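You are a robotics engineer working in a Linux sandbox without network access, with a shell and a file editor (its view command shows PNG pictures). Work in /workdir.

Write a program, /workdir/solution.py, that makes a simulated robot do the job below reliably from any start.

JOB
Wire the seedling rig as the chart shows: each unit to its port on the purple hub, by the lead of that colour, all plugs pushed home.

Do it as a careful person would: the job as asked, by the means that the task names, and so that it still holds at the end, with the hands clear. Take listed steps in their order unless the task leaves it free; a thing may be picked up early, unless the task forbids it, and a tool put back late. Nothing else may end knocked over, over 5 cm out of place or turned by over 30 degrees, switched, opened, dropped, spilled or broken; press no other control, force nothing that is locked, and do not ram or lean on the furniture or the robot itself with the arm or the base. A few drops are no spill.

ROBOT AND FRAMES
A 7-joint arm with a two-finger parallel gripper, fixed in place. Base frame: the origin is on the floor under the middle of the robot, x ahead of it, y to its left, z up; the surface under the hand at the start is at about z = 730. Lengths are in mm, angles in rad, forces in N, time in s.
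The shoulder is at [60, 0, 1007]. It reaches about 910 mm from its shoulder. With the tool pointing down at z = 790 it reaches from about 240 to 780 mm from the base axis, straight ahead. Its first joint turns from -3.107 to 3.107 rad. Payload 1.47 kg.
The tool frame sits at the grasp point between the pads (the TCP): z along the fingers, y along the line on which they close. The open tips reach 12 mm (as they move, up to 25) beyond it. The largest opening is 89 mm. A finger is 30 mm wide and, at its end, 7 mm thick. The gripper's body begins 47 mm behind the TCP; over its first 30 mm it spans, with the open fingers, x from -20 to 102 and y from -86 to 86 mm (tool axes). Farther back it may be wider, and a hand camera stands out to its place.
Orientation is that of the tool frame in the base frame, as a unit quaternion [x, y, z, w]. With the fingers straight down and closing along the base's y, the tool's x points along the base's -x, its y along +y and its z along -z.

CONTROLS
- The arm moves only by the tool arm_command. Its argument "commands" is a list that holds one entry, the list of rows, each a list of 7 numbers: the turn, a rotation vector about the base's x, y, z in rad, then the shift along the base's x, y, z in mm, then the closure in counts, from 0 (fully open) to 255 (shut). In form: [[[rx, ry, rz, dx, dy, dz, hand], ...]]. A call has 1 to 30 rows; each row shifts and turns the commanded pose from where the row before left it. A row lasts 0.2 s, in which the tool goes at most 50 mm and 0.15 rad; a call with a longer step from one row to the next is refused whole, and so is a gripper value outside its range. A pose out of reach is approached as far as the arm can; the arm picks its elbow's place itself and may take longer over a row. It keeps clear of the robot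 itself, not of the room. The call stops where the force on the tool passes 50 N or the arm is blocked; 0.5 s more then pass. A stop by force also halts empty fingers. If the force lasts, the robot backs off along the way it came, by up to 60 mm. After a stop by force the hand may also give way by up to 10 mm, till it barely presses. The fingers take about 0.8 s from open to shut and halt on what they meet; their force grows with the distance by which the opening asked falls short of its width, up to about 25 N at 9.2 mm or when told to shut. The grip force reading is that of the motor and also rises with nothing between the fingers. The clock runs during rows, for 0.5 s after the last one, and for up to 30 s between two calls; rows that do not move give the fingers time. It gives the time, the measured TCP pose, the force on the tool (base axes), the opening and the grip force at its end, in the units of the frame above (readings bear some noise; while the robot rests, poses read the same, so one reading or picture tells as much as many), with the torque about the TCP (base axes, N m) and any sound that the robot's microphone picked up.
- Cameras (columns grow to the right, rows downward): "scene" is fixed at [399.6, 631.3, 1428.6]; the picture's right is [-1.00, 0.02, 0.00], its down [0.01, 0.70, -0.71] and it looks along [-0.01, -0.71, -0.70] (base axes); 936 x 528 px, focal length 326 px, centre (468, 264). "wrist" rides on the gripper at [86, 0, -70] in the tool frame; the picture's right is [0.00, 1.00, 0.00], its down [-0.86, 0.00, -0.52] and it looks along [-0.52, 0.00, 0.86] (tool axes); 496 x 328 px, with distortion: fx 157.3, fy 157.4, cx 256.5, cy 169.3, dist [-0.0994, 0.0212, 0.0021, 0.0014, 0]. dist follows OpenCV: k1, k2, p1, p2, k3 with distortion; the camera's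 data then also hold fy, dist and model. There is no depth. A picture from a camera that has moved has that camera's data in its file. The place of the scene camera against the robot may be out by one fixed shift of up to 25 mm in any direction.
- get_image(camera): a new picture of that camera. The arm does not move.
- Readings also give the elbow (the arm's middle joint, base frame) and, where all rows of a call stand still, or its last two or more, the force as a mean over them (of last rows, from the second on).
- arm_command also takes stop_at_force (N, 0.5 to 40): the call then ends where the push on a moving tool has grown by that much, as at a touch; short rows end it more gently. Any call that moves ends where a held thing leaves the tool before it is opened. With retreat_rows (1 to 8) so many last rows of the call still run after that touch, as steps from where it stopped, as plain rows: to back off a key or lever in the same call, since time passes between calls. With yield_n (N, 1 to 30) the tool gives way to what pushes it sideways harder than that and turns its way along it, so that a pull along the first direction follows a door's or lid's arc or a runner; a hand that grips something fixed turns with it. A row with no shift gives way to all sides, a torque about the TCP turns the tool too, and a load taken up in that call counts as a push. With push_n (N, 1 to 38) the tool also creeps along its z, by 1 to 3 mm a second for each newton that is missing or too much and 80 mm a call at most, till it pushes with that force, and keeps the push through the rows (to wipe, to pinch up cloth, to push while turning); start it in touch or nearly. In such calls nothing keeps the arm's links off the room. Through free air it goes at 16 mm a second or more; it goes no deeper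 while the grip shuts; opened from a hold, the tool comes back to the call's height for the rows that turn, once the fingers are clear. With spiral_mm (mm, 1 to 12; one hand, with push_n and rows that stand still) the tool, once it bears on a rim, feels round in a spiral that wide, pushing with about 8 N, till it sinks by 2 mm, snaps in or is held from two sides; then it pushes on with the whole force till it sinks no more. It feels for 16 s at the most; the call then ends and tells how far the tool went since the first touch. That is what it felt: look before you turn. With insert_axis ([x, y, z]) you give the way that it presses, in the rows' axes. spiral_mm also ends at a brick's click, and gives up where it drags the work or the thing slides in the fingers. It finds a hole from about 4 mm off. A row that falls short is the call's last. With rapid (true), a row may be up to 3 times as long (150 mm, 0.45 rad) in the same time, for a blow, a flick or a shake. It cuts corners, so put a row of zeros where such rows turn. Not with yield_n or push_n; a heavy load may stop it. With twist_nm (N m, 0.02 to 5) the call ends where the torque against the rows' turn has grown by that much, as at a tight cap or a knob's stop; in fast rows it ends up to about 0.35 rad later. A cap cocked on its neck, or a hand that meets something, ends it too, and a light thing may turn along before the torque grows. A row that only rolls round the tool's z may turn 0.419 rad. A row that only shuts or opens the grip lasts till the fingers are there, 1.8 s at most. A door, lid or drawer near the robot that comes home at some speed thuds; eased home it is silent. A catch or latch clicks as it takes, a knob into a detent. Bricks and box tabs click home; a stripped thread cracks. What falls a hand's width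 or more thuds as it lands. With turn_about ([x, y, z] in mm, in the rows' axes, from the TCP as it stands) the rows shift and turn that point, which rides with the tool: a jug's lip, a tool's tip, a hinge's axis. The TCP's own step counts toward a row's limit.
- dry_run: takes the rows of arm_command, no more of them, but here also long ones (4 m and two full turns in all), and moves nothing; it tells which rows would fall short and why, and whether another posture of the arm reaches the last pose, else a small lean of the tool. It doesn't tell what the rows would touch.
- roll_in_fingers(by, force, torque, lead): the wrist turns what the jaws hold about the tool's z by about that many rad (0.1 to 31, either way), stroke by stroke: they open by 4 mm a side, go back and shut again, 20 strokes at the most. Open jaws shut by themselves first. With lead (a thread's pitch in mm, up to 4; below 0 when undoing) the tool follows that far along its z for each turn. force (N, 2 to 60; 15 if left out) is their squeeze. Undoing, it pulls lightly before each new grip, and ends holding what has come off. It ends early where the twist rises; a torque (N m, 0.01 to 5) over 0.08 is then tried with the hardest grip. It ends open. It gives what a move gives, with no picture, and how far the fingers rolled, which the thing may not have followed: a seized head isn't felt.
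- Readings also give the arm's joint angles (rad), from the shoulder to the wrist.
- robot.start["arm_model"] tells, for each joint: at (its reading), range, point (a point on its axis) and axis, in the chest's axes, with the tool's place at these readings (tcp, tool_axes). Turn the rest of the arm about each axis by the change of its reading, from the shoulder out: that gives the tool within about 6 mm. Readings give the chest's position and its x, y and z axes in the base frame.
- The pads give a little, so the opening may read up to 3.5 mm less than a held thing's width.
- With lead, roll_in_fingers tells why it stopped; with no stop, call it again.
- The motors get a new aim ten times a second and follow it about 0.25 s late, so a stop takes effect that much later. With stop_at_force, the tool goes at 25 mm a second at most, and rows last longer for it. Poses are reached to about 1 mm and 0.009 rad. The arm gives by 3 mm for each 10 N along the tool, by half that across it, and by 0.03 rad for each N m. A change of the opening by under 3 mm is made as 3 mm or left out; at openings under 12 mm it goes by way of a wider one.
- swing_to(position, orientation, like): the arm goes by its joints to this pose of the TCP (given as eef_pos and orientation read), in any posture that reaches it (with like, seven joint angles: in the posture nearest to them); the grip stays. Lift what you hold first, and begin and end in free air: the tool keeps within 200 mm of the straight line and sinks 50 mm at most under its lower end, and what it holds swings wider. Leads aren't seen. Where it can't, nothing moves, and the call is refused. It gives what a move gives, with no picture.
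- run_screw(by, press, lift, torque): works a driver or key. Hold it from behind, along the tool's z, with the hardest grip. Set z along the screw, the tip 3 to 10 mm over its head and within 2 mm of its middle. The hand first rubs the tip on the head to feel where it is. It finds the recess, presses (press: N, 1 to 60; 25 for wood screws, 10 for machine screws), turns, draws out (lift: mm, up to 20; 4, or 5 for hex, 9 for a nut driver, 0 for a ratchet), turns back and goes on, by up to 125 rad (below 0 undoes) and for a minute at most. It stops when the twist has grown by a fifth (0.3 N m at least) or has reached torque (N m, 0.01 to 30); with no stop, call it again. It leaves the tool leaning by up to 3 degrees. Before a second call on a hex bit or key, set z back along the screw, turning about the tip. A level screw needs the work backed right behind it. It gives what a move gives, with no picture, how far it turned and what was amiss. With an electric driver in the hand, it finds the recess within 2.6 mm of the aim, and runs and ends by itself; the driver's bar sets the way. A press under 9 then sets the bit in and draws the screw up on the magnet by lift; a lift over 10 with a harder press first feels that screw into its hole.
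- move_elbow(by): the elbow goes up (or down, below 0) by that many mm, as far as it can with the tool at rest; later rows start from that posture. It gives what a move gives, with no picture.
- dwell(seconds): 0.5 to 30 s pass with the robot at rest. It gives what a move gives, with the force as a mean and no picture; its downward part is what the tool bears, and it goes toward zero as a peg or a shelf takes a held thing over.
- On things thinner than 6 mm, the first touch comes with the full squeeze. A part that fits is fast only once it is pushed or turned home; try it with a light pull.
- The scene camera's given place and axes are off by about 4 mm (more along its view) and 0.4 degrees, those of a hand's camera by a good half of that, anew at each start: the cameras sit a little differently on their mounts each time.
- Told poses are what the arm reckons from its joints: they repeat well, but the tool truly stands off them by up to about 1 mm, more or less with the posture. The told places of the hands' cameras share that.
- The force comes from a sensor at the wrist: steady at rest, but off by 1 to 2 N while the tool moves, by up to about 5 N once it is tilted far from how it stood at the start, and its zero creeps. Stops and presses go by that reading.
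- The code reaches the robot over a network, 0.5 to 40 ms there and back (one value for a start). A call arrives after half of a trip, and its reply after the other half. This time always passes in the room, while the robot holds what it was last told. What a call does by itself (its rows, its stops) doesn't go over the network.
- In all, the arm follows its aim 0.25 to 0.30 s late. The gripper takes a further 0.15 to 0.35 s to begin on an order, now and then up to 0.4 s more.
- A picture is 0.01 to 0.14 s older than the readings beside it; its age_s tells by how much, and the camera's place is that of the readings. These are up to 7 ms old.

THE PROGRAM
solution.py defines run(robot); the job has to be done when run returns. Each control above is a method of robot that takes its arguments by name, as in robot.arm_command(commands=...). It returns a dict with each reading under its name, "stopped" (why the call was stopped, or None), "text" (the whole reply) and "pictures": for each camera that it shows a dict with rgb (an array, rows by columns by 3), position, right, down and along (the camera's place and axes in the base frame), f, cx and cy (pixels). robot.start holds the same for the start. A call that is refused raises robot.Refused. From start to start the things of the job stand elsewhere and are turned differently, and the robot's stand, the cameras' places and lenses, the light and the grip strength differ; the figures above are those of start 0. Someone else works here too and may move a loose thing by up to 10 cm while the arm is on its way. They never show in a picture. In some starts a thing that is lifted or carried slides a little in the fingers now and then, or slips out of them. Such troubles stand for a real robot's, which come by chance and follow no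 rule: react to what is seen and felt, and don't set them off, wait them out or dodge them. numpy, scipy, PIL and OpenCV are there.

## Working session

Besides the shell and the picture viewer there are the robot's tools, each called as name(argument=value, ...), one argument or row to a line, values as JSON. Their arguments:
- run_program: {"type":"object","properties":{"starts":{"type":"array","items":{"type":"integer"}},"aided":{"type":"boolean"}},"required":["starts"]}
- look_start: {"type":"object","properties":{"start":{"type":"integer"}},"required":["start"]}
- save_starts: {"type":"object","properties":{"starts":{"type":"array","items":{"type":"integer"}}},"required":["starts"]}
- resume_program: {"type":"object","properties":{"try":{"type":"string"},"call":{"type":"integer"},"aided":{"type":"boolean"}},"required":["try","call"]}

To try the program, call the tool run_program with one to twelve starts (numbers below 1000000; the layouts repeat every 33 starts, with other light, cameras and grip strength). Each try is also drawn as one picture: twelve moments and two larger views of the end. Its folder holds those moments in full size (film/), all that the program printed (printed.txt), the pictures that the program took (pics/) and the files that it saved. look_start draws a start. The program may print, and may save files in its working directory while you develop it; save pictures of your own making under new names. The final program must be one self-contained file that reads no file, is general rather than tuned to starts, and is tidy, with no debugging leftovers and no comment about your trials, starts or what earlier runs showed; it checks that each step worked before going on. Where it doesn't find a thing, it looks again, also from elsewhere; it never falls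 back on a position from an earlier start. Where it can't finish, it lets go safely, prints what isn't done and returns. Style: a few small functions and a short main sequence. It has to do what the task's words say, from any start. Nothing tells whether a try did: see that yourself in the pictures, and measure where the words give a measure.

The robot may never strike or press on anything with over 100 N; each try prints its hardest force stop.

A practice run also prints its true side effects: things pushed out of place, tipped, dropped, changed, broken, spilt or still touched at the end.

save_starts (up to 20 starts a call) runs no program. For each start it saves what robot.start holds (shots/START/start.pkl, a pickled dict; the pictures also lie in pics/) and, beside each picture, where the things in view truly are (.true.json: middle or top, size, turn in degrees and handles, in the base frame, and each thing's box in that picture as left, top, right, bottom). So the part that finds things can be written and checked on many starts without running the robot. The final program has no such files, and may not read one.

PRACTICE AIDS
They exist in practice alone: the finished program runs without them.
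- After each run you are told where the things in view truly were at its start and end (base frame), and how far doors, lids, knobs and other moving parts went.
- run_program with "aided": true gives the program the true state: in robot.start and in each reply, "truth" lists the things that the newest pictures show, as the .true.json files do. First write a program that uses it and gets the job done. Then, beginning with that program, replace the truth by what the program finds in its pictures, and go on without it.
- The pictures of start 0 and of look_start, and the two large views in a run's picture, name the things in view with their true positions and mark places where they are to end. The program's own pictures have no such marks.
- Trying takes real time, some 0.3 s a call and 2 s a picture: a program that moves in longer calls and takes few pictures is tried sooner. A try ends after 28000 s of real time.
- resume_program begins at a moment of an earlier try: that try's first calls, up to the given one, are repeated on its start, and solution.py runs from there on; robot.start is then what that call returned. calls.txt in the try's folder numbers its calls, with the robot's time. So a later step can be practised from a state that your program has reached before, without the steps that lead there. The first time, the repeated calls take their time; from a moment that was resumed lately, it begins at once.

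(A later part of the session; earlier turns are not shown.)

```bash
cd /workdir && sed -n 1,700p final.py
```

```text
"""Wire the seedling rig.

The sockets face up and the leads lie flat. A plug is therefore taken with the hand leaning far
over its cord, swung upright and pushed in by feel until it snaps. The first plug of a lead goes to
the hub, and on its way the other is trailed onto the free strip of bench in front of the rig. A
plug that can't be taken where it lies is first laid on that strip too.

Once the rig is found, all is reckoned in its frame: x from the row of ports toward the units, y to
the left, z up from the bench. A pose is (x, y, z, heading, lean) of the TCP: the hand camera is on
the side of the heading, and with a positive lean the fingers point that way.
"""
import itertools
from collections import namedtuple

import cv2
import numpy as np
from scipy.optimize import least_squares
from scipy.spatial.transform import Rotation

# The chart: lead, unit, port.
CHART = [("red", "SOIL", "C"), ("yellow", "LIGHT", "A"), ("green", "TANK", "B"),
         ("white", "FAN", "P1"), ("blue", "AIR", "D"), ("black", "PUMP", "P2")]

# How many turns the leads get in all, and how many steps a turn has.
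TURNS, STEPS = 18, 10

# The rig.
BENCH_Z, BOARD, DECK = 730.0, 12.0, 40.0
PORTS = {name: np.array([0.0, 110 - 44 * i, DECK]) for i, name in enumerate("A B C D P1 P2".split())}
UNITS = {name: np.array([91.0, 180 - 72 * i, DECK])
         for i, name in enumerate("SOIL LIGHT AIR TANK PUMP FAN".split())}
SOCKETS = {**PORTS, **UNITS}

# A plug: the radius and length of its body, the length of its strain relief, the radius of its
# cord and the length of its pin.
RADIUS, BODY, RELIEF, CORD = 6.0, 26.0, 10.0, 1.75
PIN = {"red": 14.0, "yellow": 14.0, "green": 14.0, "blue": 14.0, "white": 10.0, "black": 10.0}
Plug = namedtuple("Plug", "place heading score")

# The scores above which a match is plainly a plug, and may be one.
PLAIN, DOUBTFUL = 0.82, 0.76

# How a colour differs from the bench's (see shades), and the share of that which greys reach too.
HUES = {"red": (0.69, 0.24, 0.05), "yellow": (-0.02, -0.55, 0.05), "green": (-0.83, -0.21, 0.15),
        "blue": (-0.42, 0.77, 0.4), "grey": (-0.16, 0.28, 0.0)}

# The hand, in the tool frame.
TIP, HALF_PAD = 24.3, 15.0
HAND = np.array([(x, side * y, z) for side in (-1, 0, 1) for x, y, z in [
    (18, 27, -20), (-18, 27, -20), (10, 65, -55), (-10, 65, -55), (24, 45, -47), (-24, 45, -47),
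    (-55, 25, -80), (-55, 25, -120), (100, 14, -66), (112, 14, -86), (79, 14, -78),
    (37, 45, -150), (-37, 45, -150)]], float)
FINGERS = np.array(list(itertools.product((-HALF_PAD, 0, HALF_PAD), (-20, -12, 0, 12, 20), (TIP, 14, 4))))

# The leans for taking a plug that is to be pushed in, best first, and how far behind its middle it is held.
LEANS, BEHIND = np.radians([58, 52, 45, 38, 30]), 8.5

# The openings with which the fingers come and go, and with which they slip in beside a plug.
OPEN, NARROW = 24.0, 17.0

# The middle of the free strip of bench, the height from which a lead hangs clear of it, and how
# high a cord may arch over the rig.
STRIP, HANG, ARCH = -130.0, 440.0, 205.0

# The spots of the bench over which loose plugs are looked for.
TOUR = [(-80, 300), (-80, -300), (-90, 0), (60, 320), (60, -320), (-100, 160), (-100, -160), (-60, 470), (-60, -450)]

# A plug has a cord under its shoulder if it snaps with neither this jump nor less than this force.
JUMP, EASY = 1.7, 10.5

# How far round a socket the pin sweeps cords away, try by try.
SWEEPS = (0, 12, 12, 25, 12, 40, 25)

UP = np.array([0.0, 0.0, 1.0])

# How far above home a plug meets its catch, and the steps in which one that is askew is rocked to get there.
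CATCH, ROCKS = 6.8, np.radians([-2.5] * 5 + [2.5] * 8 + [-2.5] * 3)

# Where the pin taps for a socket's hole, ahead and aside of its place, from the middle outward.
TAPS = sorted(((1.6 * a + 0.8 * (b % 2) + 0.5, 1.4 * b) for a in range(-4, 5) for b in range(-2, 3)),
              key=lambda spot: np.hypot(spot[0] - 0.9, 2 * spot[1]))[:28]


class Trouble(Exception):
    """A step that could not be done as planned."""


class Lost(Trouble):
    """A plug that is nowhere to be taken."""


class Gone(Trouble):
    """A plug that no longer stands in its socket."""


def toward(heading):
    return np.array([np.cos(heading), np.sin(heading), 0.0])


def wrap(angle):
    return (angle + np.pi) % (2 * np.pi) - np.pi


def turn(vector):
    return Rotation.from_rotvec(vector).as_matrix()


def axes_of(pose):
    """The tool's axes (as columns) at a pose."""
    out, c, s = toward(pose[3]), np.cos(pose[4]), np.sin(pose[4])
    return np.column_stack([c * out + s * UP, [out[1], -out[0], 0.0], s * out - c * UP])


def pose_with(point, place, heading, lean):
    """The pose that brings a point of the tool frame to a place."""
    pose = np.array([0.0, 0.0, 0.0, heading, lean])
    pose[:3] = place - axes_of(pose) @ point
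    return pose


def raised(pose, by):
    return pose + [0, 0, by, 0, 0]


def frame_of(pose):
    return pose[:3], axes_of(pose)


def steps(start, poses, stride=35.0):
    """The way from a (place, axes) through some poses, cut into rows. Each turn goes the short way."""
    way = [start]
    for pose in poses:
        place, axes = way[-1]
        shift, spin = pose[:3] - place, Rotation.from_matrix(axes_of(pose) @ axes.T).as_rotvec()
        count = int(max(np.linalg.norm(shift) / stride, np.linalg.norm(spin) / 0.14)) + 1
        way += [(place + share * shift, turn(share * spin) @ axes) for share in np.arange(1, count + 1) / count]
    return way[1:]


def ground(points, reach=0.0):
    """The height of the highest part of the rig within reach of each point."""
    x, y = points[..., 0], np.abs(points[..., 1])
    height = np.zeros(x.shape)
    for front, back, side, top in [(-53, 137, 222, BOARD), (-37, 19, 141, DECK), (63, 135, 208, DECK),
                                   (110, 135, 205, 84)]:
        height[(x > front - reach) & (x < back + reach) & (y < side + reach)] = top
    return height


def headroom(points, reach=0.0):
    """How far each point is above the rig, the bench and the leaning chart behind the rig."""
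    behind = points[..., 0] + reach - 150
    chart = np.where((behind > 0) & (np.abs(points[..., 1]) < 340 + reach), np.minimum(2 * behind, 290), 0)
    return points[..., 2] - np.maximum(ground(points, reach), chart)


class Chain:
    """The arm's joints. Postures come in batches, so that many can be tried at once."""

    def __init__(self, start, origin, frame):
        model, chest = start["arm_model"], np.array(start["chest position"])
        self.zero, self.limits = np.array(model["at"]), np.array(model["range"])
        self.limits[1:4] = [(-1.0, 1.7), (-2.9, 2.9), (0.55, 3.0)]
        self.points = (np.array(model["point"]) + chest - origin) @ frame
        self.axes = np.array(model["axis"]) @ frame
        self.axes /= np.linalg.norm(self.axes, axis=1)[:, None]
        self.tcp = (np.array(model["tcp"]) + chest - origin) @ frame
        self.tool = frame.T @ np.array(model["tool_axes"]).T
        self.shoulder, self.yaw = self.points[0], np.arctan2(frame[1, 0], frame[0, 0])
        self.pole = (np.array([-100.0, 175.0, 0.0]) - origin) @ frame

    def forward(self, postures):
        """The TCP, the tool's axes, and a point and the axis of each joint."""
        count = len(postures)
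        turns = turn((self.axes * (postures - self.zero)[..., None]).reshape(-1, 3)).reshape(count, 7, 3, 3)
        axes, shift, points, ways = np.tile(np.eye(3), (count, 1, 1)), np.zeros((count, 3)), [], []
        for i in range(7):
            points.append(axes @ self.points[i] + shift)
            ways.append(axes @ self.axes[i])
            axes = axes @ turns[:, i]
            shift = points[-1] - axes @ self.points[i]
        return axes @ self.tcp + shift, axes @ self.tool, np.stack(points, 1), np.stack(ways, 1)

    def approach(self, postures, place, goal, rounds):
        """Least joint motion toward a place and axes, as the arm itself moves. Also tells who got there."""
        for _ in range(rounds):
            tcp, tool, points, ways = self.forward(postures)
            spin = Rotation.from_matrix(goal @ tool.transpose(0, 2, 1)).as_rotvec()
            error = np.hstack([(place - tcp) / 300, spin])
            jacobian = np.concatenate([np.cross(ways, tcp[:, None] - points) / 300, ways], 2)
            square = jacobian.transpose(0, 2, 1) @ jacobian + 3e-4 * np.eye(6)
            change = (jacobian @ np.linalg.solve(square, error[..., None]))[..., 0]
            change /= np.maximum(1, np.abs(change).max(1) / 0.5)[:, None]
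            postures = np.clip(postures + change, *self.limits.T)
        return postures, np.linalg.norm(error, axis=1) < 0.004

    def ease(self, postures):
        """How far (rad) each posture is from a joint's end; below 0 if the arm would hit something."""
        tcp, tool, points, _ = self.forward(postures)
        hand = tcp[:, None] + HAND @ tool.transpose(0, 2, 1)
        wrist = np.stack([points[:, 5], points[:, 6], tcp - 250 * tool[:, :, 2]], 1)
        clear = (headroom(hand, 4).min(1) > 8) & (headroom(wrist, 50).min(1) > 70)
        clear &= points[:, 3, 2] > self.shoulder[2]
        for parts, gap in ((hand, 120), (wrist, 150)):
            off = parts - self.shoulder
            off[..., 2] = np.maximum(off[..., 2] - 40, 0)
            clear &= np.linalg.norm(off, axis=2).min(1) > gap
        parts = np.concatenate([hand, wrist, points[:, 3:4]], 1)
        clear &= np.linalg.norm((parts - self.pole)[..., :2], axis=2).min(1) > 130
        room = np.minimum(postures - self.limits[:, 0], self.limits[:, 1] - postures).min(1)
        return np.where(clear, room, -1.0)

    def follow(self, postures, way, least=0.0):
        """Where each posture at a way's first pose ends along it, and its least ease on it."""
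        postures, ease = postures.copy(), np.ones(len(postures))
        for place, axes in steps(frame_of(way[0]), way[1:]):
            alive = np.flatnonzero(ease > least)
            if not len(alive):
                break
            after, reached = self.approach(postures[alive], place, axes, 3)
            smooth = reached & (np.abs(after - postures[alive]).max(1) < 0.45)
            ease[alive] = np.minimum(ease[alive], np.where(smooth, self.ease(after), -1.0))
            postures[alive] = after
        return postures, ease

    def postures(self, pose, present):
        """A spread of postures that reach a pose."""
        out = pose[:3] - 200 * axes_of(pose)[:, 2] - self.shoulder
        bearing = np.arctan2(out[1], out[0]) + self.yaw
        seeds = [(bearing - elbow, 0.3, elbow, 2.0, roll, bend, spin) for elbow, roll, bend, spin
                 in itertools.product((-0.6, 0, 0.6), (-1.4, 0, 1.4), (-0.7, 1.0), (-2.0, 0, 2.0))]
        found, reached = self.approach(np.array([present] + seeds), *frame_of(pose), 25)
        found = found[reached & (self.ease(found) > 0.05) & (np.abs(found[:, 2]) < 1.6)]
        return found[np.unique(np.round(found[:, [2, 4, 6]] / (0.3, 2, 2)), axis=0, return_index=True)[1]]


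class Arm:
    """The robot's controls, in the frame of the rig. The aim is the (place, axes) last commanded."""

    def __init__(self, robot):
        self.robot, self.state, self.closure, self.snapped, self.pops = robot, robot.start, 0, False, 0
        self.mount, self.tint, self.pin = np.zeros(6), np.zeros(3), np.zeros(3)
        self.set_frame(BENCH_Z * UP, 0.0)

    def set_frame(self, origin, yaw):
        self.origin, self.frame = origin, turn(yaw * UP)
        self.chain = Chain(self.robot.start, origin, self.frame)
        self.aim = self.place, self.axes

    @property
    def place(self):
        return (np.array(self.state["eef_pos"]) - self.origin) @ self.frame

    @property
    def axes(self):
        return self.frame.T @ Rotation.from_quat(self.state["orientation"]).as_matrix()

    @property
    def pose(self):
        axes = self.axes
        return np.array([*self.place, np.arctan2(axes[0, 1], -axes[1, 1]), np.arctan2(axes[2, 0], -axes[2, 2])])

    @property
    def tip(self):
        """Where the pin is: a point that rides with the tool."""
        return self.place + self.axes @ self.pin

    @property
    def outward(self):
        """The level direction from the shoulder to the TCP."""
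        off = (self.place - self.chain.shoulder)[:2]
        return off / np.linalg.norm(off)

    @property
    def posture(self):
        return np.array(self.state["joint angles"])

    @property
    def force(self):
        return np.array(self.state.get("mean force", self.state["ft_force"])) @ self.frame

    @property
    def width(self):
        return self.state["grip_width"]

    def call(self, control, **arguments):
        """Use a control and listen: a plug snaps as it goes home, and pops as it comes out."""
        try:
            reply = control(**arguments)
        except self.robot.Refused as refusal:
            raise Trouble(f"the robot refused: {refusal}") from refusal
        self.snapped |= "snap" in str(reply.get("heard"))
        self.pops += str(reply.get("heard")).count("pop")
        return reply

    def move(self, control, aim, **arguments):
        """Use a control that moves the arm to an aim. Tells whether it ran to its end."""
        self.state = self.call(control, **arguments)
        self.aim = (self.place, self.axes) if self.state["stopped"] else aim
        return not self.state["stopped"]

    def rows(self, moves, **options):
        """Send (turn, shift) steps. Tells whether they all ran."""
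        for first in range(0, len(moves), 30):
            rows, (place, axes) = [], self.aim
            for spin, shift in moves[first:first + 30]:
                place, axes = place + shift, turn(spin) @ axes
                rows.append([*map(float, self.frame @ spin), *map(float, self.frame @ shift), self.closure])
            if not self.move(self.robot.arm_command, (place, axes), commands=[rows], **options):
                return False
        return True

    def shift(self, by, count=1, **options):
        return self.rows([(np.zeros(3), np.asarray(by, float) / count)] * count, **options)

    def rest(self, count):
        self.shift([0, 0, 0], count)

    def open_to(self, width):
        self.closure = int(round(255 * (1 - width / 89)))
        self.rest(1)

    def go(self, *poses, stride=35.0, **options):
        """Move along straight lines. Tells whether the move ran to its end."""
        way = [self.aim, *steps(self.aim, poses, stride)]
        return self.rows([(Rotation.from_matrix(b[1] @ a[1].T).as_rotvec(), b[0] - a[0])
                          for a, b in zip(way, way[1:])], **options)

    def settle(self, pose):
        """Take out the last millimetre."""
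        for _ in range(3):
            spin, shift = Rotation.from_matrix(axes_of(pose) @ self.axes.T).as_rotvec(), pose[:3] - self.place
            if np.linalg.norm(shift) > 8 or np.linalg.norm(spin) > 0.1:
                raise Trouble("the hand is not where it was sent")
< truncated lines 335-441 >
...unt):
        self.picture, self.rgb = picture, np.asarray(picture["rgb"], np.float32)
        axes = frame.T @ np.column_stack([picture[name] for name in ("right", "down", "along")])
        self.place = (np.array(picture["position"]) - origin) @ frame + axes @ mount[3:]
        self.axes = axes @ turn(mount[:3])

    def project(self, points):
        """The column and the row at which each point shows."""
        lens, seen = self.picture, (points - self.place) @ self.axes
        depth = np.maximum(seen[..., 2], 1e-3)
        x, y = np.clip(seen[..., 0] / depth, -9, 9), np.clip(seen[..., 1] / depth, -9, 9)
        k1, k2, p1, p2, k3 = lens.get("dist", np.zeros(5))
        r = x * x + y * y
        scale = 1 + r * (k1 + r * (k2 + r * k3))
        return (lens["cx"] + lens["f"] * (x * scale + 2 * p1 * x * y + p2 * (r + 2 * x * x)),
                lens["cy"] + lens.get("fy", lens["f"]) * (y * scale + 2 * p2 * x * y + p1 * (r + 2 * y * y)))

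    def sample(self, image, points):
        """What an image of this view holds at a two-way table of points."""
        columns, rows = self.project(points)
        return cv2.remap(image, columns.astype(np.float32), rows.astype(np.float32), cv2.INTER_LINEAR)


def grid(centre, half_x, half_y, pitch):
    x, y = (pitch * np.arange(-int(half / pitch), int(half / pitch) + 1) for half in (half_x, half_y))
    return np.stack(np.broadcast_arrays(x[:, None], y[None], 0.0), -1) + centre


def shades(rgb):
    """Red over green, blue over green and lightness, as logarithms."""
    red, green, blue = np.moveaxis(np.log(rgb + 8), -1, 0)
    return np.stack([red - green, blue - green, (red + green + blue) / 3], -1)


def evenly(mask):
    return (mask / mask.sum()).astype(np.float32)


def spot_rig(picture):
    """The (score, origin, yaw) of the best match for the purple hub with its ports and the units behind."""
    view, points = View(picture, BENCH_Z * UP, np.eye(3), np.zeros(6)), grid([400, 100, DECK], 500, 700, 4)
    red, green, blue = np.moveaxis(np.log(view.sample(view.rgb, points) + 12), -1, 0)
    purple = np.clip((np.minimum(blue - green, 2 * (red - green)) - 0.05) / 0.2, 0, 1)
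    light = (red + green + blue) / 3
    light = np.clip((light - cv2.GaussianBlur(light, (0, 0), 5)) / 0.4, -1, 1)
    best = (0.0, None, None)
    for yaw in np.radians(np.arange(-90, 120, 2)):
        x, y, _ = np.moveaxis(grid([0, 0, 0], 220, 220, 4) @ turn(yaw * UP), -1, 0)
        to_port = np.hypot(x, np.min([np.abs(y - port[1]) for port in PORTS.values()], 0))
        units = (np.abs(x - 97) < 30) & (np.min([np.abs(y - unit[1]) for unit in UNITS.values()], 0) < 22)
        hub, inner, outer = ((np.abs(x + 9) < 27 + rim) & (np.abs(y) < 140 + rim) for rim in (0, 14, 32))
        hub, ports = hub & (to_port > 15), evenly(to_port < 11)
        score = (cv2.filter2D(purple, -1, evenly(hub) - evenly(outer & ~inner) - ports / 2)
                 + cv2.filter2D(light, -1, (ports - evenly(hub & (x > -12)) + evenly(units)) / 2))
        if score.max() > best[0]:
            best = (score.max(), points.reshape(-1, 3)[score.argmax()] + (BENCH_Z - DECK) * UP, yaw)
    return best


def find_rig(arm):
    """Put the arm's frame roughly on the rig: a match counts once a look from above it agrees."""
    score, origin, yaw = max(map(spot_rig, arm.robot.start["pictures"].values()), key=lambda match: match[0])
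    for bearing in (0.4, 1.0, -0.3, 0.7, 0.1, 1.4):
        if score < 0.6:
            origin, yaw = BENCH_Z * UP + 450 * toward(bearing), bearing
        arm.set_frame(origin, yaw)
        score, origin, yaw = spot_rig(look_at(arm, (-60, 0), 350, (0, 0.5, -0.5)).picture)
        if score > 0.6 and np.linalg.norm(origin - arm.origin) < 30:
            arm.set_frame(origin, yaw)
            return
    raise Trouble("the rig was not found")


def spot_holes(view, radius):
    """Each socket whose dark hole shows within a radius of its place, with the hole's pixel."""
    for socket in SOCKETS.values():
        points = grid(socket, radius + 12, radius + 12, 0.4)
        grey = np.log(view.sample(view.rgb, points).mean(2) + 8)
        dark = cv2.GaussianBlur(grey, (0, 0), 1.5 / 0.4)
        ring = np.min([np.roll(dark, (int(15 * np.cos(a)), int(15 * np.sin(a))), (0, 1))
                       for a in np.arange(8) * np.pi / 4], 0)
        depth = np.where(np.linalg.norm(points - socket, axis=2) < radius, ring - dark, 0)
        if depth.max() > 0.12:
            weight = np.maximum(depth - 0.6 * depth.max(), 0)
            yield socket, np.array(view.project(np.tensordot(weight, points, 2) / weight.sum()))


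def measure_rig(arm):
    """Fit the rig's place and the hand camera's mount to the sockets, seen from all sides."""
    pictures = []
    for y, heading in ((0, 0.0), (90, 1.3), (90, 2.6), (-90, -1.3), (-90, -2.6)):
        try:
            pictures.append(look_at(arm, (45, y), 240, heading + np.array([0, -0.3, 0.3])).picture)
        except Trouble:
            continue
    origin, yaw = arm.origin, arm.chain.yaw

    def views(fit):
        return [View(picture, origin + fit[:3], turn((yaw + fit[3]) * UP), fit[4:]) for picture in pictures]

    def misses(fit, holes):
        return np.concatenate([np.array(view.project(socket)) - pixel
                               for view, found in zip(views(fit), holes) for socket, pixel in found])

    fit, spread = np.zeros(10), np.array([30, 30, 0.5, 0.1, 0.01, 0.01, 0.01, 4, 4, 4])
    for radius in (12, 12, 5, 3):
        holes = [list(spot_holes(view, radius)) for view in views(fit)]
        if sum(map(len, holes)) < 12:
            raise Trouble("too few sockets show")
        fit = least_squares(lambda f: np.r_[misses(f, holes) / 0.3, f / spread], fit, loss="soft_l1", x_scale=spread).x
    if np.median(np.abs(misses(fit, holes))) > 0.6:
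        raise Trouble("the sockets don't fit the rig")
    bench = views(fit)[0].sample(pictures[0]["rgb"], grid([-90, 0, 0], 25, 250, 4))
    arm.mount, arm.tint = fit[4:], np.median(shades(np.float32(bench[bench.any(2)])), 0)
    arm.set_frame(origin + fit[:3], yaw + fit[3])


class Sight:
    """A picture of the hand camera, read for leads."""

    def __init__(self, arm, view):
        self.view, self.hand = view, (arm.place, arm.axes, arm.width)
        seen = shades(view.rgb) - arm.tint
        around = cv2.medianBlur(np.uint8(np.clip(128 + 50 * seen, 0, 255)), 23) / 50 - 128 / 50
        self.clutter = np.float32(np.clip(np.linalg.norm((seen - around) * (1, 1, 0.6), axis=2) / 0.12 - 1, 0, 1))
        self.vivid = {name: np.clip((seen[..., :2] @ hue / np.dot(hue, hue) - floor) / (1 - floor), 0, 1.1)
                      for name, (*hue, floor) in HUES.items()}
        self.vivid["green"] *= self.vivid["blue"] < 0.2
        grey = 0.4 * self.vivid.pop("grey")
        self.maps = dict(self.vivid, white=grey + 1.8 * seen[..., 2], black=grey - 0.8 * seen[..., 2])

    def shows(self, points):
        """Which points lie in the picture and not behind the hand."""
        place, axes, width = self.hand
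        eye, rays = (self.view.place - place) @ axes, (points - self.view.place) @ axes
        shows = self.view.sample(np.ones_like(self.view.rgb[..., 0]), points) > 0.99
        for x in (HALF_PAD + 2, 0, -HALF_PAD):
            _, y, z = np.moveaxis(eye + rays * ((x - eye[0]) / np.minimum(rays[..., :1], -1e-3)), -1, 0)
            off = np.abs(y) - width / 2
            shows &= ~((z < TIP + 3) & (off > -2) & (off < 16 + 0.75 * (TIP - z)) | (z < -38) & (np.abs(y) < 90))
        return shows

    def behind(self, place, socket):
        """Whether a place shows behind a plug that stands in a socket."""
        ray, eye = place - self.view.place, self.view.place
        return any(np.linalg.norm(eye + ray * (z - eye[2]) / ray[2] - (*socket[:2], z)) < 14 for z in (45, 55, 65))

    def mess(self, place, heading, ahead, aside):
        """How much (0 to 1) of some strips of bench about a place is covered, or can't be seen."""
        along, across = toward(heading), toward(heading + np.pi / 2)
        points = np.array([[place + a * along + b * across - 3 * UP for a in ahead] for b in aside])
        return np.where(self.shows(points), self.view.sample(self.clutter, points), 0.1).mean()

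    def read(self, colour, points):
        """How much the points look like a lead (1 above the bench), and which of them tell."""
        others = np.max([image for name, image in self.vivid.items() if name != colour], 0)
        seen, other = (self.view.sample(np.float32(image), points) for image in (self.maps[colour], others))
        return seen, self.shows(points) & (other < (0.2 if colour in ("white", "black") else 0.3 + seen))

    def match(self, colour, places, ways, bare=False):
        """How well (up to 1) a plug, or a bare cord, fits with its middle at each place and pointing along each way."""
        ahead, aside, _ = grid([-6, 0, 0], 27, 12, 1.5).reshape(-1, 3).T
        half = np.interp(ahead, (-BODY / 2 - RELIEF, -BODY / 2 - 1, -BODY / 2 + 1), (2.2, 4.2, RADIUS))
        inside = CORD - np.abs(aside) if bare else np.minimum(half - np.abs(aside), BODY / 2 - ahead)
        shape = np.clip(0.5 + inside / 2.5, 0, 1)
        across = np.cross(ways, places - self.view.place)
        across /= np.linalg.norm(across, axis=1)[:, None]
        points = places[:, None] + ahead[:, None] * ways[:, None] + aside[:, None] * across[:, None]
        seen, tells = self.read(colour, points)
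        weight = tells * np.where((ahead > BODY / 2 + 1) & (np.abs(aside) < 3.5), 0.1, 1.0) + 1e-6
        weight /= weight.sum(1, keepdims=True)
        seen, model = (part - (weight * part).sum(1, keepdims=True) for part in (seen, shape))
        both, own = (weight * seen * model).sum(1), (weight * model * model).sum(1) + 1e-6
        likeness = both / np.sqrt(own * ((weight * seen * seen).sum(1) + 1e-6))
        body = (np.abs(ahead) < BODY / 2 + 3) & (np.abs(aside) < RADIUS)
        return likeness * np.clip(both / own / 0.6, 0, 1) * np.clip(tells[:, body].mean(1) / 0.8, 0, 1)

    def best_of(self, colour, place, step, headings):
        trials = list(itertools.product(grid(place, step, step, step).reshape(-1, 3), headings))
        scores = self.match(colour, np.array([spot for spot, _ in trials]), np.array([toward(h) for _, h in trials]))
        return Plug(*trials[scores.argmax()], scores.max())

    def fit(self, colour, place):
        """The lying plug that fits best near a place."""
        rough, fits = self.best_of(colour, place, 3.0, np.arange(20) * np.pi / 10), []
        for plug in (rough, rough._replace(heading=rough.heading + np.pi)):
            for step in (3.0, 3.0, 1.5, 1.5, 0.8, 0.4):
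                plug = self.best_of(colour, plug.place, step, wrap(plug.heading + step * np.array([0, -0.05, 0.05])))
            fits.append(plug)
        plug = max(fits, key=lambda plug: plug.score)
        spine = plug.place + np.linspace(-30, 20, 11)[None, :, None] * toward(plug.heading)
        return plug._replace(score=plug.score * (0.5 + 0.5 * self.shows(spine).mean()))

    def peaks(self, colour, centre, reach, width):
        """Where within reach of a centre something of a lead's colour and about a width lies, plainest first."""
        points = grid(centre, reach + 20, reach + 20, 2)
        points[..., 2] = ground(points) + width / 2
        seen, tells = self.read(colour, points)
        blur = lambda image, by: cv2.GaussianBlur(np.float32(image), (0, 0), by * width / 12)
        bump = blur(seen * tells, 2.2) / (blur(tells, 2.2) + 0.02) - blur(seen * tells, 7) / (blur(tells, 7) + 0.02)
        x, y, _ = np.moveaxis(points, -1, 0)
        on_bench = (x > -200) & (x < 155) & (np.abs(y - 20) < 580)
        bump *= tells & on_bench & (np.hypot(x - centre[0], y - centre[1]) < reach)
        peaks = (bump == cv2.dilate(bump, np.ones((7, 7)))) & (bump > 0.15) & (ground(points, 10) < DECK)
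        return points[peaks][np.argsort(-bump[peaks])]

    def plugs(self, colour, centre, reach, least):
        """The plugs of a lead that lie within reach of a centre and have at least some score, best first."""
        found, peaks = [], self.peaks(colour, centre, reach, 2 * RADIUS)[:10]
        for plug in sorted((self.fit(colour, place) for place in peaks), key=lambda plug: -plug.score):
            if plug.score > least and all(np.linalg.norm(plug.place - other.place) > 11 for other in found):
                found.append(plug)
        return found

    def cords(self, colour, centre, reach):
        """Stretches of a lead's cord that lie by themselves, each as a plug that would lie on it, best first."""
        found, headings = [], np.arange(24) * np.pi / 12
        for place in self.peaks(colour, centre, reach, 2 * CORD)[:60]:
            scores = self.match(colour, np.tile(place, (24, 1)), np.array([toward(h) for h in headings]), True)
            place, heading = place + (RADIUS - CORD) * UP, headings[scores.argmax()]
            score = scores.max() - self.mess(place, heading, range(-15, 16, 3), (-16, -9, 9, 16))
            if scores.max() > 0.55 and score > 0.3:
                found += [Plug(place, wrap(heading + by), score) for by in (0, np.pi)]
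        return sorted(found, key=lambda cord: -cord.score)


# A move is planned in stages. A stage is a function that gives, for the pose before it, the ways
# through it, best first. A way is a list of poses. The posture is the one above the pick.
Plan = namedtuple("Plan", "plug posture pick stages")


def hold_point(lean):
    """The middle of the line along which the pads hold a plug that was taken from the bench."""
    ahead, _, up = axes_of([0, 0, 0, 0, lean])
    corner, above = np.array([-np.copysign(HALF_PAD, lean), 0, TIP]), RADIUS - 1.3
    return corner + above * up + above / np.tan(2 * lean) * ahead


def taking(plug, lean):
    """The pose in which the fingers are about a lying plug."""
    behind = BEHIND if lean in LEANS else 0.0
    return pose_with(hold_point(lean), plug.place - behind * toward(plug.heading), plug.heading, lean)


def seating(name, heading, lean):
    """The pose in which a plug that was taken with a lean is home in a socket."""
    front = hold_point(lean) + (BEHIND + BODY / 2) * axes_of([0, 0, 0, 0, lean])[0]
    return pose_with(front, SOCKETS[name], heading, lean - np.pi / 2)


def gripping(name, heading, lean):
    """The pose in which the fingers are well about a plug that stands in a socket, and clear of the deck."""
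    corner = SOCKETS[name] - HALF_PAD * toward(heading) + (8 - 2 * HALF_PAD * np.sin(lean)) * UP
    return pose_with(np.array([-HALF_PAD, 0, TIP]), corner, heading, lean)


def swivelled(name, home):
    """The poses that a turn about the plug makes of one in which it is home in a socket. The other side comes first."""
    point, side = (SOCKETS[name] - home[:3]) @ axes_of(home), np.copysign(1, np.sin(home[3]))
    return [pose_with(point, SOCKETS[name], home[3] + side * by, home[4]) for by in (1.2, 0.8, 0.4, -0.5)]
```

```bash
cd /workdir && sed -n 333,443p final.py
```

```text
            if np.linalg.norm(shift) > 8 or np.linalg.norm(spin) > 0.1:
                raise Trouble("the hand is not where it was sent")
            if np.linalg.norm(shift) < 0.5 and np.linalg.norm(spin) < 0.008:
                return
            self.rows([(0.8 * spin, 0.8 * shift)])

    def swing(self, posture):
        """Go to a posture by the joints, or back again if something stops the arm. Tells whether it got there."""
        for goal in (posture, self.posture):
            tcp, tool = (part[0] for part in self.chain.forward(goal[None])[:2])
            if self.move(self.robot.swing_to, (tcp, tool), position=(self.origin + self.frame @ tcp).tolist(),
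                         orientation=Rotation.from_matrix(self.frame @ tool).as_quat().tolist(), like=goal.tolist()):
                return goal is posture
        return False

    def look(self):
        picture = self.call(self.robot.get_image, camera="wrist")["pictures"]["wrist"]
        return View(picture, self.origin, self.frame, self.mount)


def lowest(pose):
    """The height of the hand's lowest point at a pose."""
    parts = np.vstack([HAND, [(HALF_PAD, 0, TIP), (-HALF_PAD, 0, TIP)]])
    return pose[2] + (parts @ axes_of(pose)[2]).min()


def aloft(pose, height=135.0):
    """The pose, raised if need be till the hand clears the plugs and cords that stand on the rig."""
    return raised(pose, max(0.0, height - lowest(pose)))


def strain(postures, ease):
    """The cost of postures that have the elbow aside or come near a joint's end."""
    return 0.3 * np.abs(postures[:, 2]) + 4 * np.maximum(0.35 - ease, 0)


def best_posture(arm, pose):
    """The best (cost, posture) for a pose, or None."""
    found = arm.chain.postures(pose, arm.posture)
    if not len(found):
        return None
    cost = 0.15 * np.abs(found - arm.posture).max(1) + strain(found, arm.chain.ease(found))
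    return cost.min(), found[cost.argmin()]


def routes(chain, ends):
    """Each (lift, postures) that joins two (pose, posture) ends by swings. Those that stay above
    the highest arch that a cord makes over the rig come first."""
    for arch, lift, perched in itertools.product((ARCH, 115), (0, 90, 160, 240), (False, True)):
        first, last = (chain.follow(posture[None], [pose, raised(pose, lift)], -9)[0][0] if lift else posture
                       for pose, posture in ends)
        perch = (first + last) / 2
        perch[1:4] = (-0.1, 0.0, 1.6)
        route = [first, perch, last] if perched else [first, last]
        between = np.vstack([np.linspace(a, b, 14)[1:] for a, b in zip(route, route[1:])])
        tcp, tool = chain.forward(between)[:2]
        hand = tcp[:, None] + np.vstack([HAND, TIP * UP]) @ tool.transpose(0, 2, 1)
        high = (hand[..., 2] > np.where(ground(hand, 60) > 0, arch, 115)).all()
        if high and headroom(hand, 20).min() > 30 and chain.ease(between[3:]).min() > -1:
            yield lift, route[1:]


def travel(arm, pose, posture):
    """Bring the empty hand to a pose that is aloft, in the given posture."""
    for attempt in range(5):
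        if lowest(arm.pose) < 130:
            arm.go(aloft(arm.pose))
        found = routes(arm.chain, ((arm.pose, arm.posture), (pose, posture)))
        lift, route = next(itertools.islice(found, attempt % 3, None), (0, []))
        try:
            if not route:
                arm.go(np.r_[(arm.place + (-60, 0, 400)) / 2, arm.pose[3], 0.0])
                continue
            if lift:
                arm.go(raised(arm.pose, lift))
            if not all(arm.swing(stage) for stage in route):
                continue
        except Trouble:
            continue
        if np.linalg.norm(arm.place - pose[:3]) < 3 or arm.go(pose) and np.linalg.norm(arm.place - pose[:3]) < 5:
            return
    raise Trouble("the arm found no way there")


def look_at(arm, spot, height=250.0, headings=None):
    """A picture from above a spot."""
    options = []
    for lean in (0.2, 0.5, 0.8):
        for heading in np.arange(8) * np.pi / 4 if headings is None else headings:
            eye = np.array([*spot[:2], height]) - toward(heading) * height * np.tan(lean - 0.2) * 0.8
            pose = aloft(pose_with(np.array([86.0, 0, -70]), eye, heading, lean))
            found = best_posture(arm, pose)
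            if found:
                options.append((found[0] + lean, pose, found[1]))
        if options:
            break
    for _, pose, posture in sorted(options, key=lambda option: option[0])[:3]:
        try:
            travel(arm, pose, posture)
            return arm.look()
        except Trouble:
            continue
    raise Trouble("the camera can't get there")


class View:
    """A picture and its camera. The mount is a turn and a shift of the camera, in its own axes."""

    def __init__(self, picture, origin, frame, mount):
        self.picture, self.rgb = picture, np.asarray(picture["rgb"], np.float32)
        axes = frame.T @ np.column_stack([picture[name] for name in ("right", "down", "along")])
```

```bash
cd /workdir && sed -n 700,1030p final.py
```

```text
    return [pose_with(point, SOCKETS[name], home[3] + side * by, home[4]) for by in (1.2, 0.8, 0.4, -0.5)]


def has_room(pose, seated):
    """Whether the hand is clear of the rig, and of the plugs that stand in some of its sockets."""
    axes = axes_of(pose)
    for name, height in itertools.product(seated, (5, 20, BODY + RELIEF)):
        x, y, z = (SOCKETS[name] + height * UP - pose[:3]) @ axes
        wide = np.interp(z, (-150, -55, -25, 5, TIP), (45, 65, 26, 25, 19))
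        if z < TIP + 8 and abs(x) < np.interp(z, (-80, -15), (45, 23)) and abs(y) < wide + 7:
            return False
        if np.linalg.norm([x - 96, y, z + 80]) < 35:
            return False
    return headroom(pose[:3] + HAND @ axes.T, 4).min() > 8


def fits(pick, seated):
    """Whether the fingers get down to where a plug lies."""
    return has_room(pick, seated) and headroom(pick[:3] + FINGERS @ axes_of(pick).T, 3).min() > -1


def hoisting(landing, skews=(1.5,)):
    """The stage that lifts a whole lead clear of the others, lets it hang till it is at rest behind
    the hand, and trails its loose end to a place on the strip."""
    def ways(pose):
        side, y = np.sign(landing[1]), landing[1]
        turns = [wrap(np.pi + sign * skew - pose[3]) + 2 * np.pi * laps
                 for skew, sign, laps in itertools.product(skews, (-1, 1), (-1, 0, 1))]
        options = itertools.product(sorted(turns, key=abs)[:4 * len(skews)], (0.0, 0.6), (0.0, 0.5, -0.6))
        for by, share, lean in sorted(options, key=lambda option: np.abs(option) @ (0.4, 2, 1)):
            x, heading = STRIP - 8 + 50 * np.cos(pose[3] + by), pose[3] + by
            hang = np.array([x, y + side * 80, HANG, heading, lean])
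            top = np.r_[pose[:2] + share * (hang - pose)[:2], HANG, pose[3] + by / 2, lean]
            yield [raised(pose, 15), top, *[hang] * 20, np.array([x, y + side * 20, HANG - 110, heading, lean]),
                   np.array([x, y - side * 240, HANG - 210, heading, lean])]
    return ways


def lifting(name, height=135.0):
    """The stage that lifts a plug whose cord is fast. It starts toward the socket, so that the cord gets slack."""
    def ways(pose):
        for lean in (pose[4], 0.0):
            high = aloft(np.r_[pose[:4], lean], height)
            high[:2] += 0.35 * ((-90, SOCKETS[name][1]) - pose[:2])
            yield [raised(pose, 15), high]
    return ways


def lane(name):
    """The y in front of the rig from which a cord is brought to a socket."""
    y = SOCKETS[name][1]
    return y if name in PORTS else np.clip(1.7 * y, -230, 230) * (abs(y) > 50)


def entering(name, homes):
    """The stage that ends with the plug home in a socket. The cord is laid to the side that it leaves the hand by."""
    def ways(pose):
        for home in sorted(homes, key=lambda home: abs(wrap(home[3] - pose[3])) > 2):
            aside = np.array([0, -25 * np.sign(np.sin(home[3])), 0, 0, 0])
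            for front, lean in ((-90, 0.0), (-90, home[4]), (-10, 0.0)):
                yield [aloft(np.array([front, lane(name), 0, home[3], lean])) + aside, aloft(home) + aside,
                       raised(home, 55) + aside / 2, home]
    return ways


def placing(goals, lean):
    """The stage that ends with the plug lying at one of some goals. The hand stays low unless the rig is near."""
    def ways(pose):
        for goal in goals:
            down = taking(goal, lean)
            near = ground(np.linspace(pose[:3], down[:3], 12), 90).max() == DECK
            up, back = (aloft(end, 135 if near else 40) for end in (pose, down - [*50 * toward(goal.heading), 0, 0]))
            yield [raised(pose, 15), up, back, raised(down, 14), down]
    return ways


def find_way(chain, postures, ease, pose, stages, margin=0.1):
    """The number of the best of some postures to go through the stages, and its way through each; or None."""
    if not stages:
        return strain(postures, ease).argmin(), []
    tries = 0
    for way in stages[0](pose):
        after, left = chain.follow(postures, [pose, *way])
        left = np.minimum(left, ease)
        alive = np.flatnonzero(left > margin)
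        if len(alive):
            found, tries = find_way(chain, after[alive], left[alive], way[-1], stages[1:], margin), tries + 1
            if found:
                return alive[found[0]], [way, *found[1]]
            if tries == 12:
                break
    return None


def plan_from(arm, plug, pick, stages):
    """The plan to come down to a pick and go on through some stages, or None."""
    starts = arm.chain.postures(aloft(pick), arm.posture)
    found = find_way(arm.chain, starts, np.ones(len(starts)), aloft(pick), [lambda _: [[pick]], *stages])
    return found and Plan(plug, starts[found[0]], pick, stages)


def plan_plugging(arm, plug, name, seated, landing):
    """How to take a plug where it lies and bring it into a socket, or None. The first plug of a lead
    comes with a landing for the other. The hand is skewed so that the cord need not pass the pin."""
    start, y = (lifting(name), lane(name)) if landing is None else (hoisting(landing, (1.5, 0.8)), landing[1])
    skews = np.copysign(1, y - SOCKETS[name][1]) * np.array([0.55, 0.3, 0.85, 1.2, -0.3, -0.55, -0.85, -1.2])
    for lean in LEANS if name in PORTS else LEANS[:3]:
        pick = taking(plug, lean)
        if fits(pick, seated):
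            homes = [seating(name, np.pi + skew, lean) for skew in skews]
            homes = [home for home in homes if has_room(home, seated) and len(arm.chain.postures(home, arm.posture))]
            plan = homes and plan_from(arm, plug, pick, [start, entering(name, homes)])
            if plan:
                return plan
    return None


def free_places(arm, sight, plug, anchor):
    """Places on the strip to lay a plug, best first. It is to point about away from where its cord comes from."""
    places = []
    for x, y in itertools.product((STRIP - 25, STRIP, STRIP + 25), range(-390, 400, 30)):
        place = np.array([x, y, RADIUS])
        trail = (place - (plug.place if anchor is None else anchor))[:2]
        moved, span = np.linalg.norm(place - plug.place), np.linalg.norm(trail)
        if moved > 50 and (anchor is None or 250 < span < 315):
            heading, reach = np.arctan2(trail[1], trail[0]), np.linalg.norm((place - arm.chain.shoulder)[:2])
            cost = (20 * sight.mess(place, heading, range(-40, 40, 4), range(-30, 31, 4))
                    + moved / 300 + max(reach - 400, 0) / 80 + abs(x - STRIP) / 60)
            places += [(cost + abs(by) / 2, Plug(place, wrap(heading + by), 1.0)) for by in (0, -0.7, 0.7, -1.4, 1.4)]
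    return [place for _, place in sorted(places, key=lambda entry: entry[0])][:40]


def plan_shifting(arm, plug, goals, seated, stages=()):
    """How to take a plug or a cord with a nearly upright hand and, after some stages, lay it at a goal; or None."""
    for lean in (0.3, -0.3, -0.7, 0.7):
        pick = taking(plug, lean)
        plan = fits(pick, seated) and plan_from(arm, plug, pick, [*stages, placing(goals, lean)])
        if plan:
            return plan
    return None


def let_go(arm, by=30.0):
    """Open the fingers, draw them back along themselves and rise."""
    arm.open_to(OPEN)
    back = arm.pose - [*by * arm.axes[:, 2], 0, 0]
    arm.go(back, aloft(back), stride=20)


def set_down(arm):
    """Lower whatever the fingers hold till it touches, and let go."""
    if arm.closure == 255 and arm.width > 0.5 and lowest(arm.pose) > 12:
        arm.go(raised(arm.pose, 12 - lowest(arm.pose)), stride=5, stop_at_force=3)
    let_go(arm, 10)


def come_down(arm, pick):
    """Lower the nearly shut fingers till they touch. Returns how far above the pick that is."""
    arm.open_to(NARROW)
    arm.go(raised(pick, 15))
    arm.settle(raised(pick, 15))
    arm.rows([(np.zeros(3), -by * UP) for by in [3] * 3 + [1] * 10], stop_at_force=3)
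    return arm.place[2] - pick[2]


def holds_plug(arm):
    return arm.closure == 255 and abs(arm.width - 2 * RADIUS) < 1.5


def take(arm, colour, plan):
    """Take a lying plug as planned: a last look from close by, then feel for the bench and shut the fingers."""
    travel(arm, aloft(plan.pick), plan.posture)
    arm.go(raised(plan.pick, 50))
    plug = Sight(arm, arm.look()).fit(colour, plan.plug.place)
    if plug.score < 0.6 or abs(wrap(plug.heading - plan.plug.heading)) > 0.3:
        raise Trouble("the plug doesn't lie where it did")
    pick = taking(plug, plan.pick[4])
    high = come_down(arm, pick)
    if high > (1.2 if pick[4] in LEANS else 6):
        raise Trouble("something lies under the fingers")
    arm.shift([*(pick[:3] - arm.place)[:2], 1.5 if high < 1.2 else 0.0])
    arm.open_to(0)
    if not holds_plug(arm):
        raise Trouble("the fingers did not shut on the plug alone")


def take_cord(arm, plan):
    """Pinch up a lying cord as planned."""
    travel(arm, aloft(plan.pick), plan.posture)
    come_down(arm, plan.pick)
    arm.open_to(0)
    if not 0.5 < arm.width < 5 * CORD:
        raise Trouble("the fingers did not shut on the cord alone")


def carry(arm, *poses):
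    """Move with a plug or, guarding against a snag, with a cord in the fingers."""
    width, guard = arm.width, {} if holds_plug(arm) else {"stop_at_force": 9}
    if not arm.go(*poses, stride=25, **guard) or arm.width < width / 2:
        raise Trouble("the lead was lost or caught on the way")


def way_on(arm, stages):
    """The way from where the arm stands through the first of some stages, such that the others can follow; or None."""
    for margin in (0.1, 0.01):
        found = find_way(arm.chain, arm.posture[None], np.ones(1), arm.pose, stages, margin)
        if found:
            return found[1][0]
    return None


def carry_through(arm, stages):
    """Carry the held plug through some stages, each planned anew. Stops short of the last pose and returns it."""
    for i in range(len(stages)):
        way = way_on(arm, stages[i:])
        if not way:
            raise Trouble("the arm can't bring the plug there")
        carry(arm, *(way if i + 1 < len(stages) else way[:-1]))
    return way[-1]


def put_back(arm, y):
    """Bring the held plug back over the strip."""
    def ways(pose):
        headings = (pose[3], np.pi / 2, -np.pi / 2)
        for x, lean, heading in itertools.product((STRIP, STRIP + 30), (0.0, pose[4]), headings):
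            over = np.array([x, y, 170, heading, lean])
            yield [raised(pose, 20), aloft(pose), over, raised(over, -80), raised(over, -150)]
    try:
        carry_through(arm, [ways])
    except Trouble:
        arm.go(raised(arm.pose, 20), aloft(np.r_[STRIP + 20, arm.pose[1:]]), stride=20)


def tap(arm, spot):
    """Bring the pin over a spot and down till it touches. Returns how far below the spot it then is."""
    off = spot - arm.tip
    arm.rows([(np.zeros(3), max(off[2] + 2, 0) * UP), (np.zeros(3), off * (1, 1, 0))])
    arm.shift((spot[2] - 6 - arm.tip[2]) * UP, max(int(arm.tip[2] - spot[2]) + 6, 1), stop_at_force=3)
    if arm.width < RADIUS:
        raise Trouble("the plug slipped out of the fingers")
    return spot[2] - arm.tip[2]


def giving(arm, load):
    """The level shift that gives way to a load, and makes up for the arm's sag under a push."""
    return np.append(np.clip(0.2 * load[:2] - 0.15 * arm.outward, -0.8, 0.8), 0)


def push(arm, zero, force, floor):
    """Push down in small steps, giving way sideways, up to a force, a height or the snap.
    Tells whether the plug snapped in freely."""
    before = arm.tip[2]
    for _ in range(45):
        load = arm.force - zero
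        if arm.snapped or load[2] > force or arm.tip[2] < floor:
            break
        before = arm.tip[2]
        arm.shift(giving(arm, load) - (1.3 if np.linalg.norm(load[:2]) < 2 else 0.5) * UP)
    return arm.snapped and (before - arm.tip[2] > JUMP or load[2] < EASY)


def relax(arm, zero):
    """Give way to the load on the hand."""
    for _ in range(4):
        load = arm.force - zero
        if np.linalg.norm(load) > 2:
            arm.shift(load * (0.2, 0.2, 0.35))


def sweep(arm, spot, reach):
    """Lift the pin out of a hole and push it outward to all sides, just above the deck, to clear cords away."""
    bounds = (-reach, -14, 0), (min(30, 103 - spot[0]), 14, 0)
    for quarter in range(4):
        petal = [np.clip(reach * toward((quarter + share) * np.pi / 2), *bounds) for share in (0, 0.5, 1)]
        way = spot + np.array([arm.tip - spot, arm.tip * (1, 1, 0) - spot * (1, 1, 0), (0, 0, 0), *petal, (0, 0, 0)])
        way[1:, 2] += 0.8
        arm.rows([(np.zeros(3), step) for step in np.diff(way, axis=0)], stop_at_force=3.5)


def sink(arm, zero, socket, depth):
    """Lean on the pin, rocking the plug if it sticks short of the catch. Tells whether it is in the hole."""
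    push(arm, zero, 6, DECK - depth - 2)
    if arm.tip[2] > DECK - 1.8:
        return False
    push(arm, zero, 8.5, DECK - depth - 2)
    arm.pin = (np.append(socket[:2], arm.tip[2]) - arm.place) @ arm.axes
    for angle in ROCKS:
        if arm.snapped or arm.tip[2] < DECK - depth + CATCH:
            break
        spin = angle * toward(arm.pose[3] + np.pi / 2)
        arm.rows([(spin, np.cross(spin, arm.place - arm.tip) + giving(arm, arm.force - zero))])
        push(arm, zero, 6, DECK - depth - 2)
    return True


def insert(arm, socket, home, depth, reach):
    """Feel for the deck and the hole, sweep round that if there is a reach, and push.
    Tells whether the plug snapped in freely."""
    ahead, aside = toward(home[3]), toward(home[3] + np.pi / 2)
    hover = raised(home, depth + 7) + [*6.5 * aside, 0, 0]
    carry(arm, hover)
    arm.settle(hover)
    arm.rest(3)
    arm.pin, arm.snapped = (socket - depth * UP - home[:3]) @ axes_of(home), False
    zero, deck = arm.force, max(tap(arm, socket + side * 6.5 * aside) for side in (1, -1))
    if abs(deck) > 5:
        raise Trouble("the plug sits wrong in the fingers, or something lies on the socket")
    arm.pin += deck * UP @ arm.axes
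    for spot in (socket + a * ahead + b * aside for a, b in TAPS):
        if tap(arm, spot) > 0.7:
            if reach:
                sweep(arm, spot, reach)
                reach = 0
                tap(arm, spot)
            if sink(arm, zero, socket, depth):
                free = push(arm, zero, 20, DECK - depth - 2)
                relax(arm, zero)
                return free
            relax(arm, zero)
    raise Trouble("the pin did not find the hole")


def regrip(arm, name):
    """Take a new hold of a plug whose pin is in a socket."""
    aside = toward(arm.pose[3] + np.pi / 2)
    arm.open_to(NARROW)
    off = gripping(name, *arm.pose[3:])[:3] - arm.place
    arm.shift(off - (off @ aside) * aside, 3)
    arm.open_to(0)
    if arm.width < RADIUS:
```

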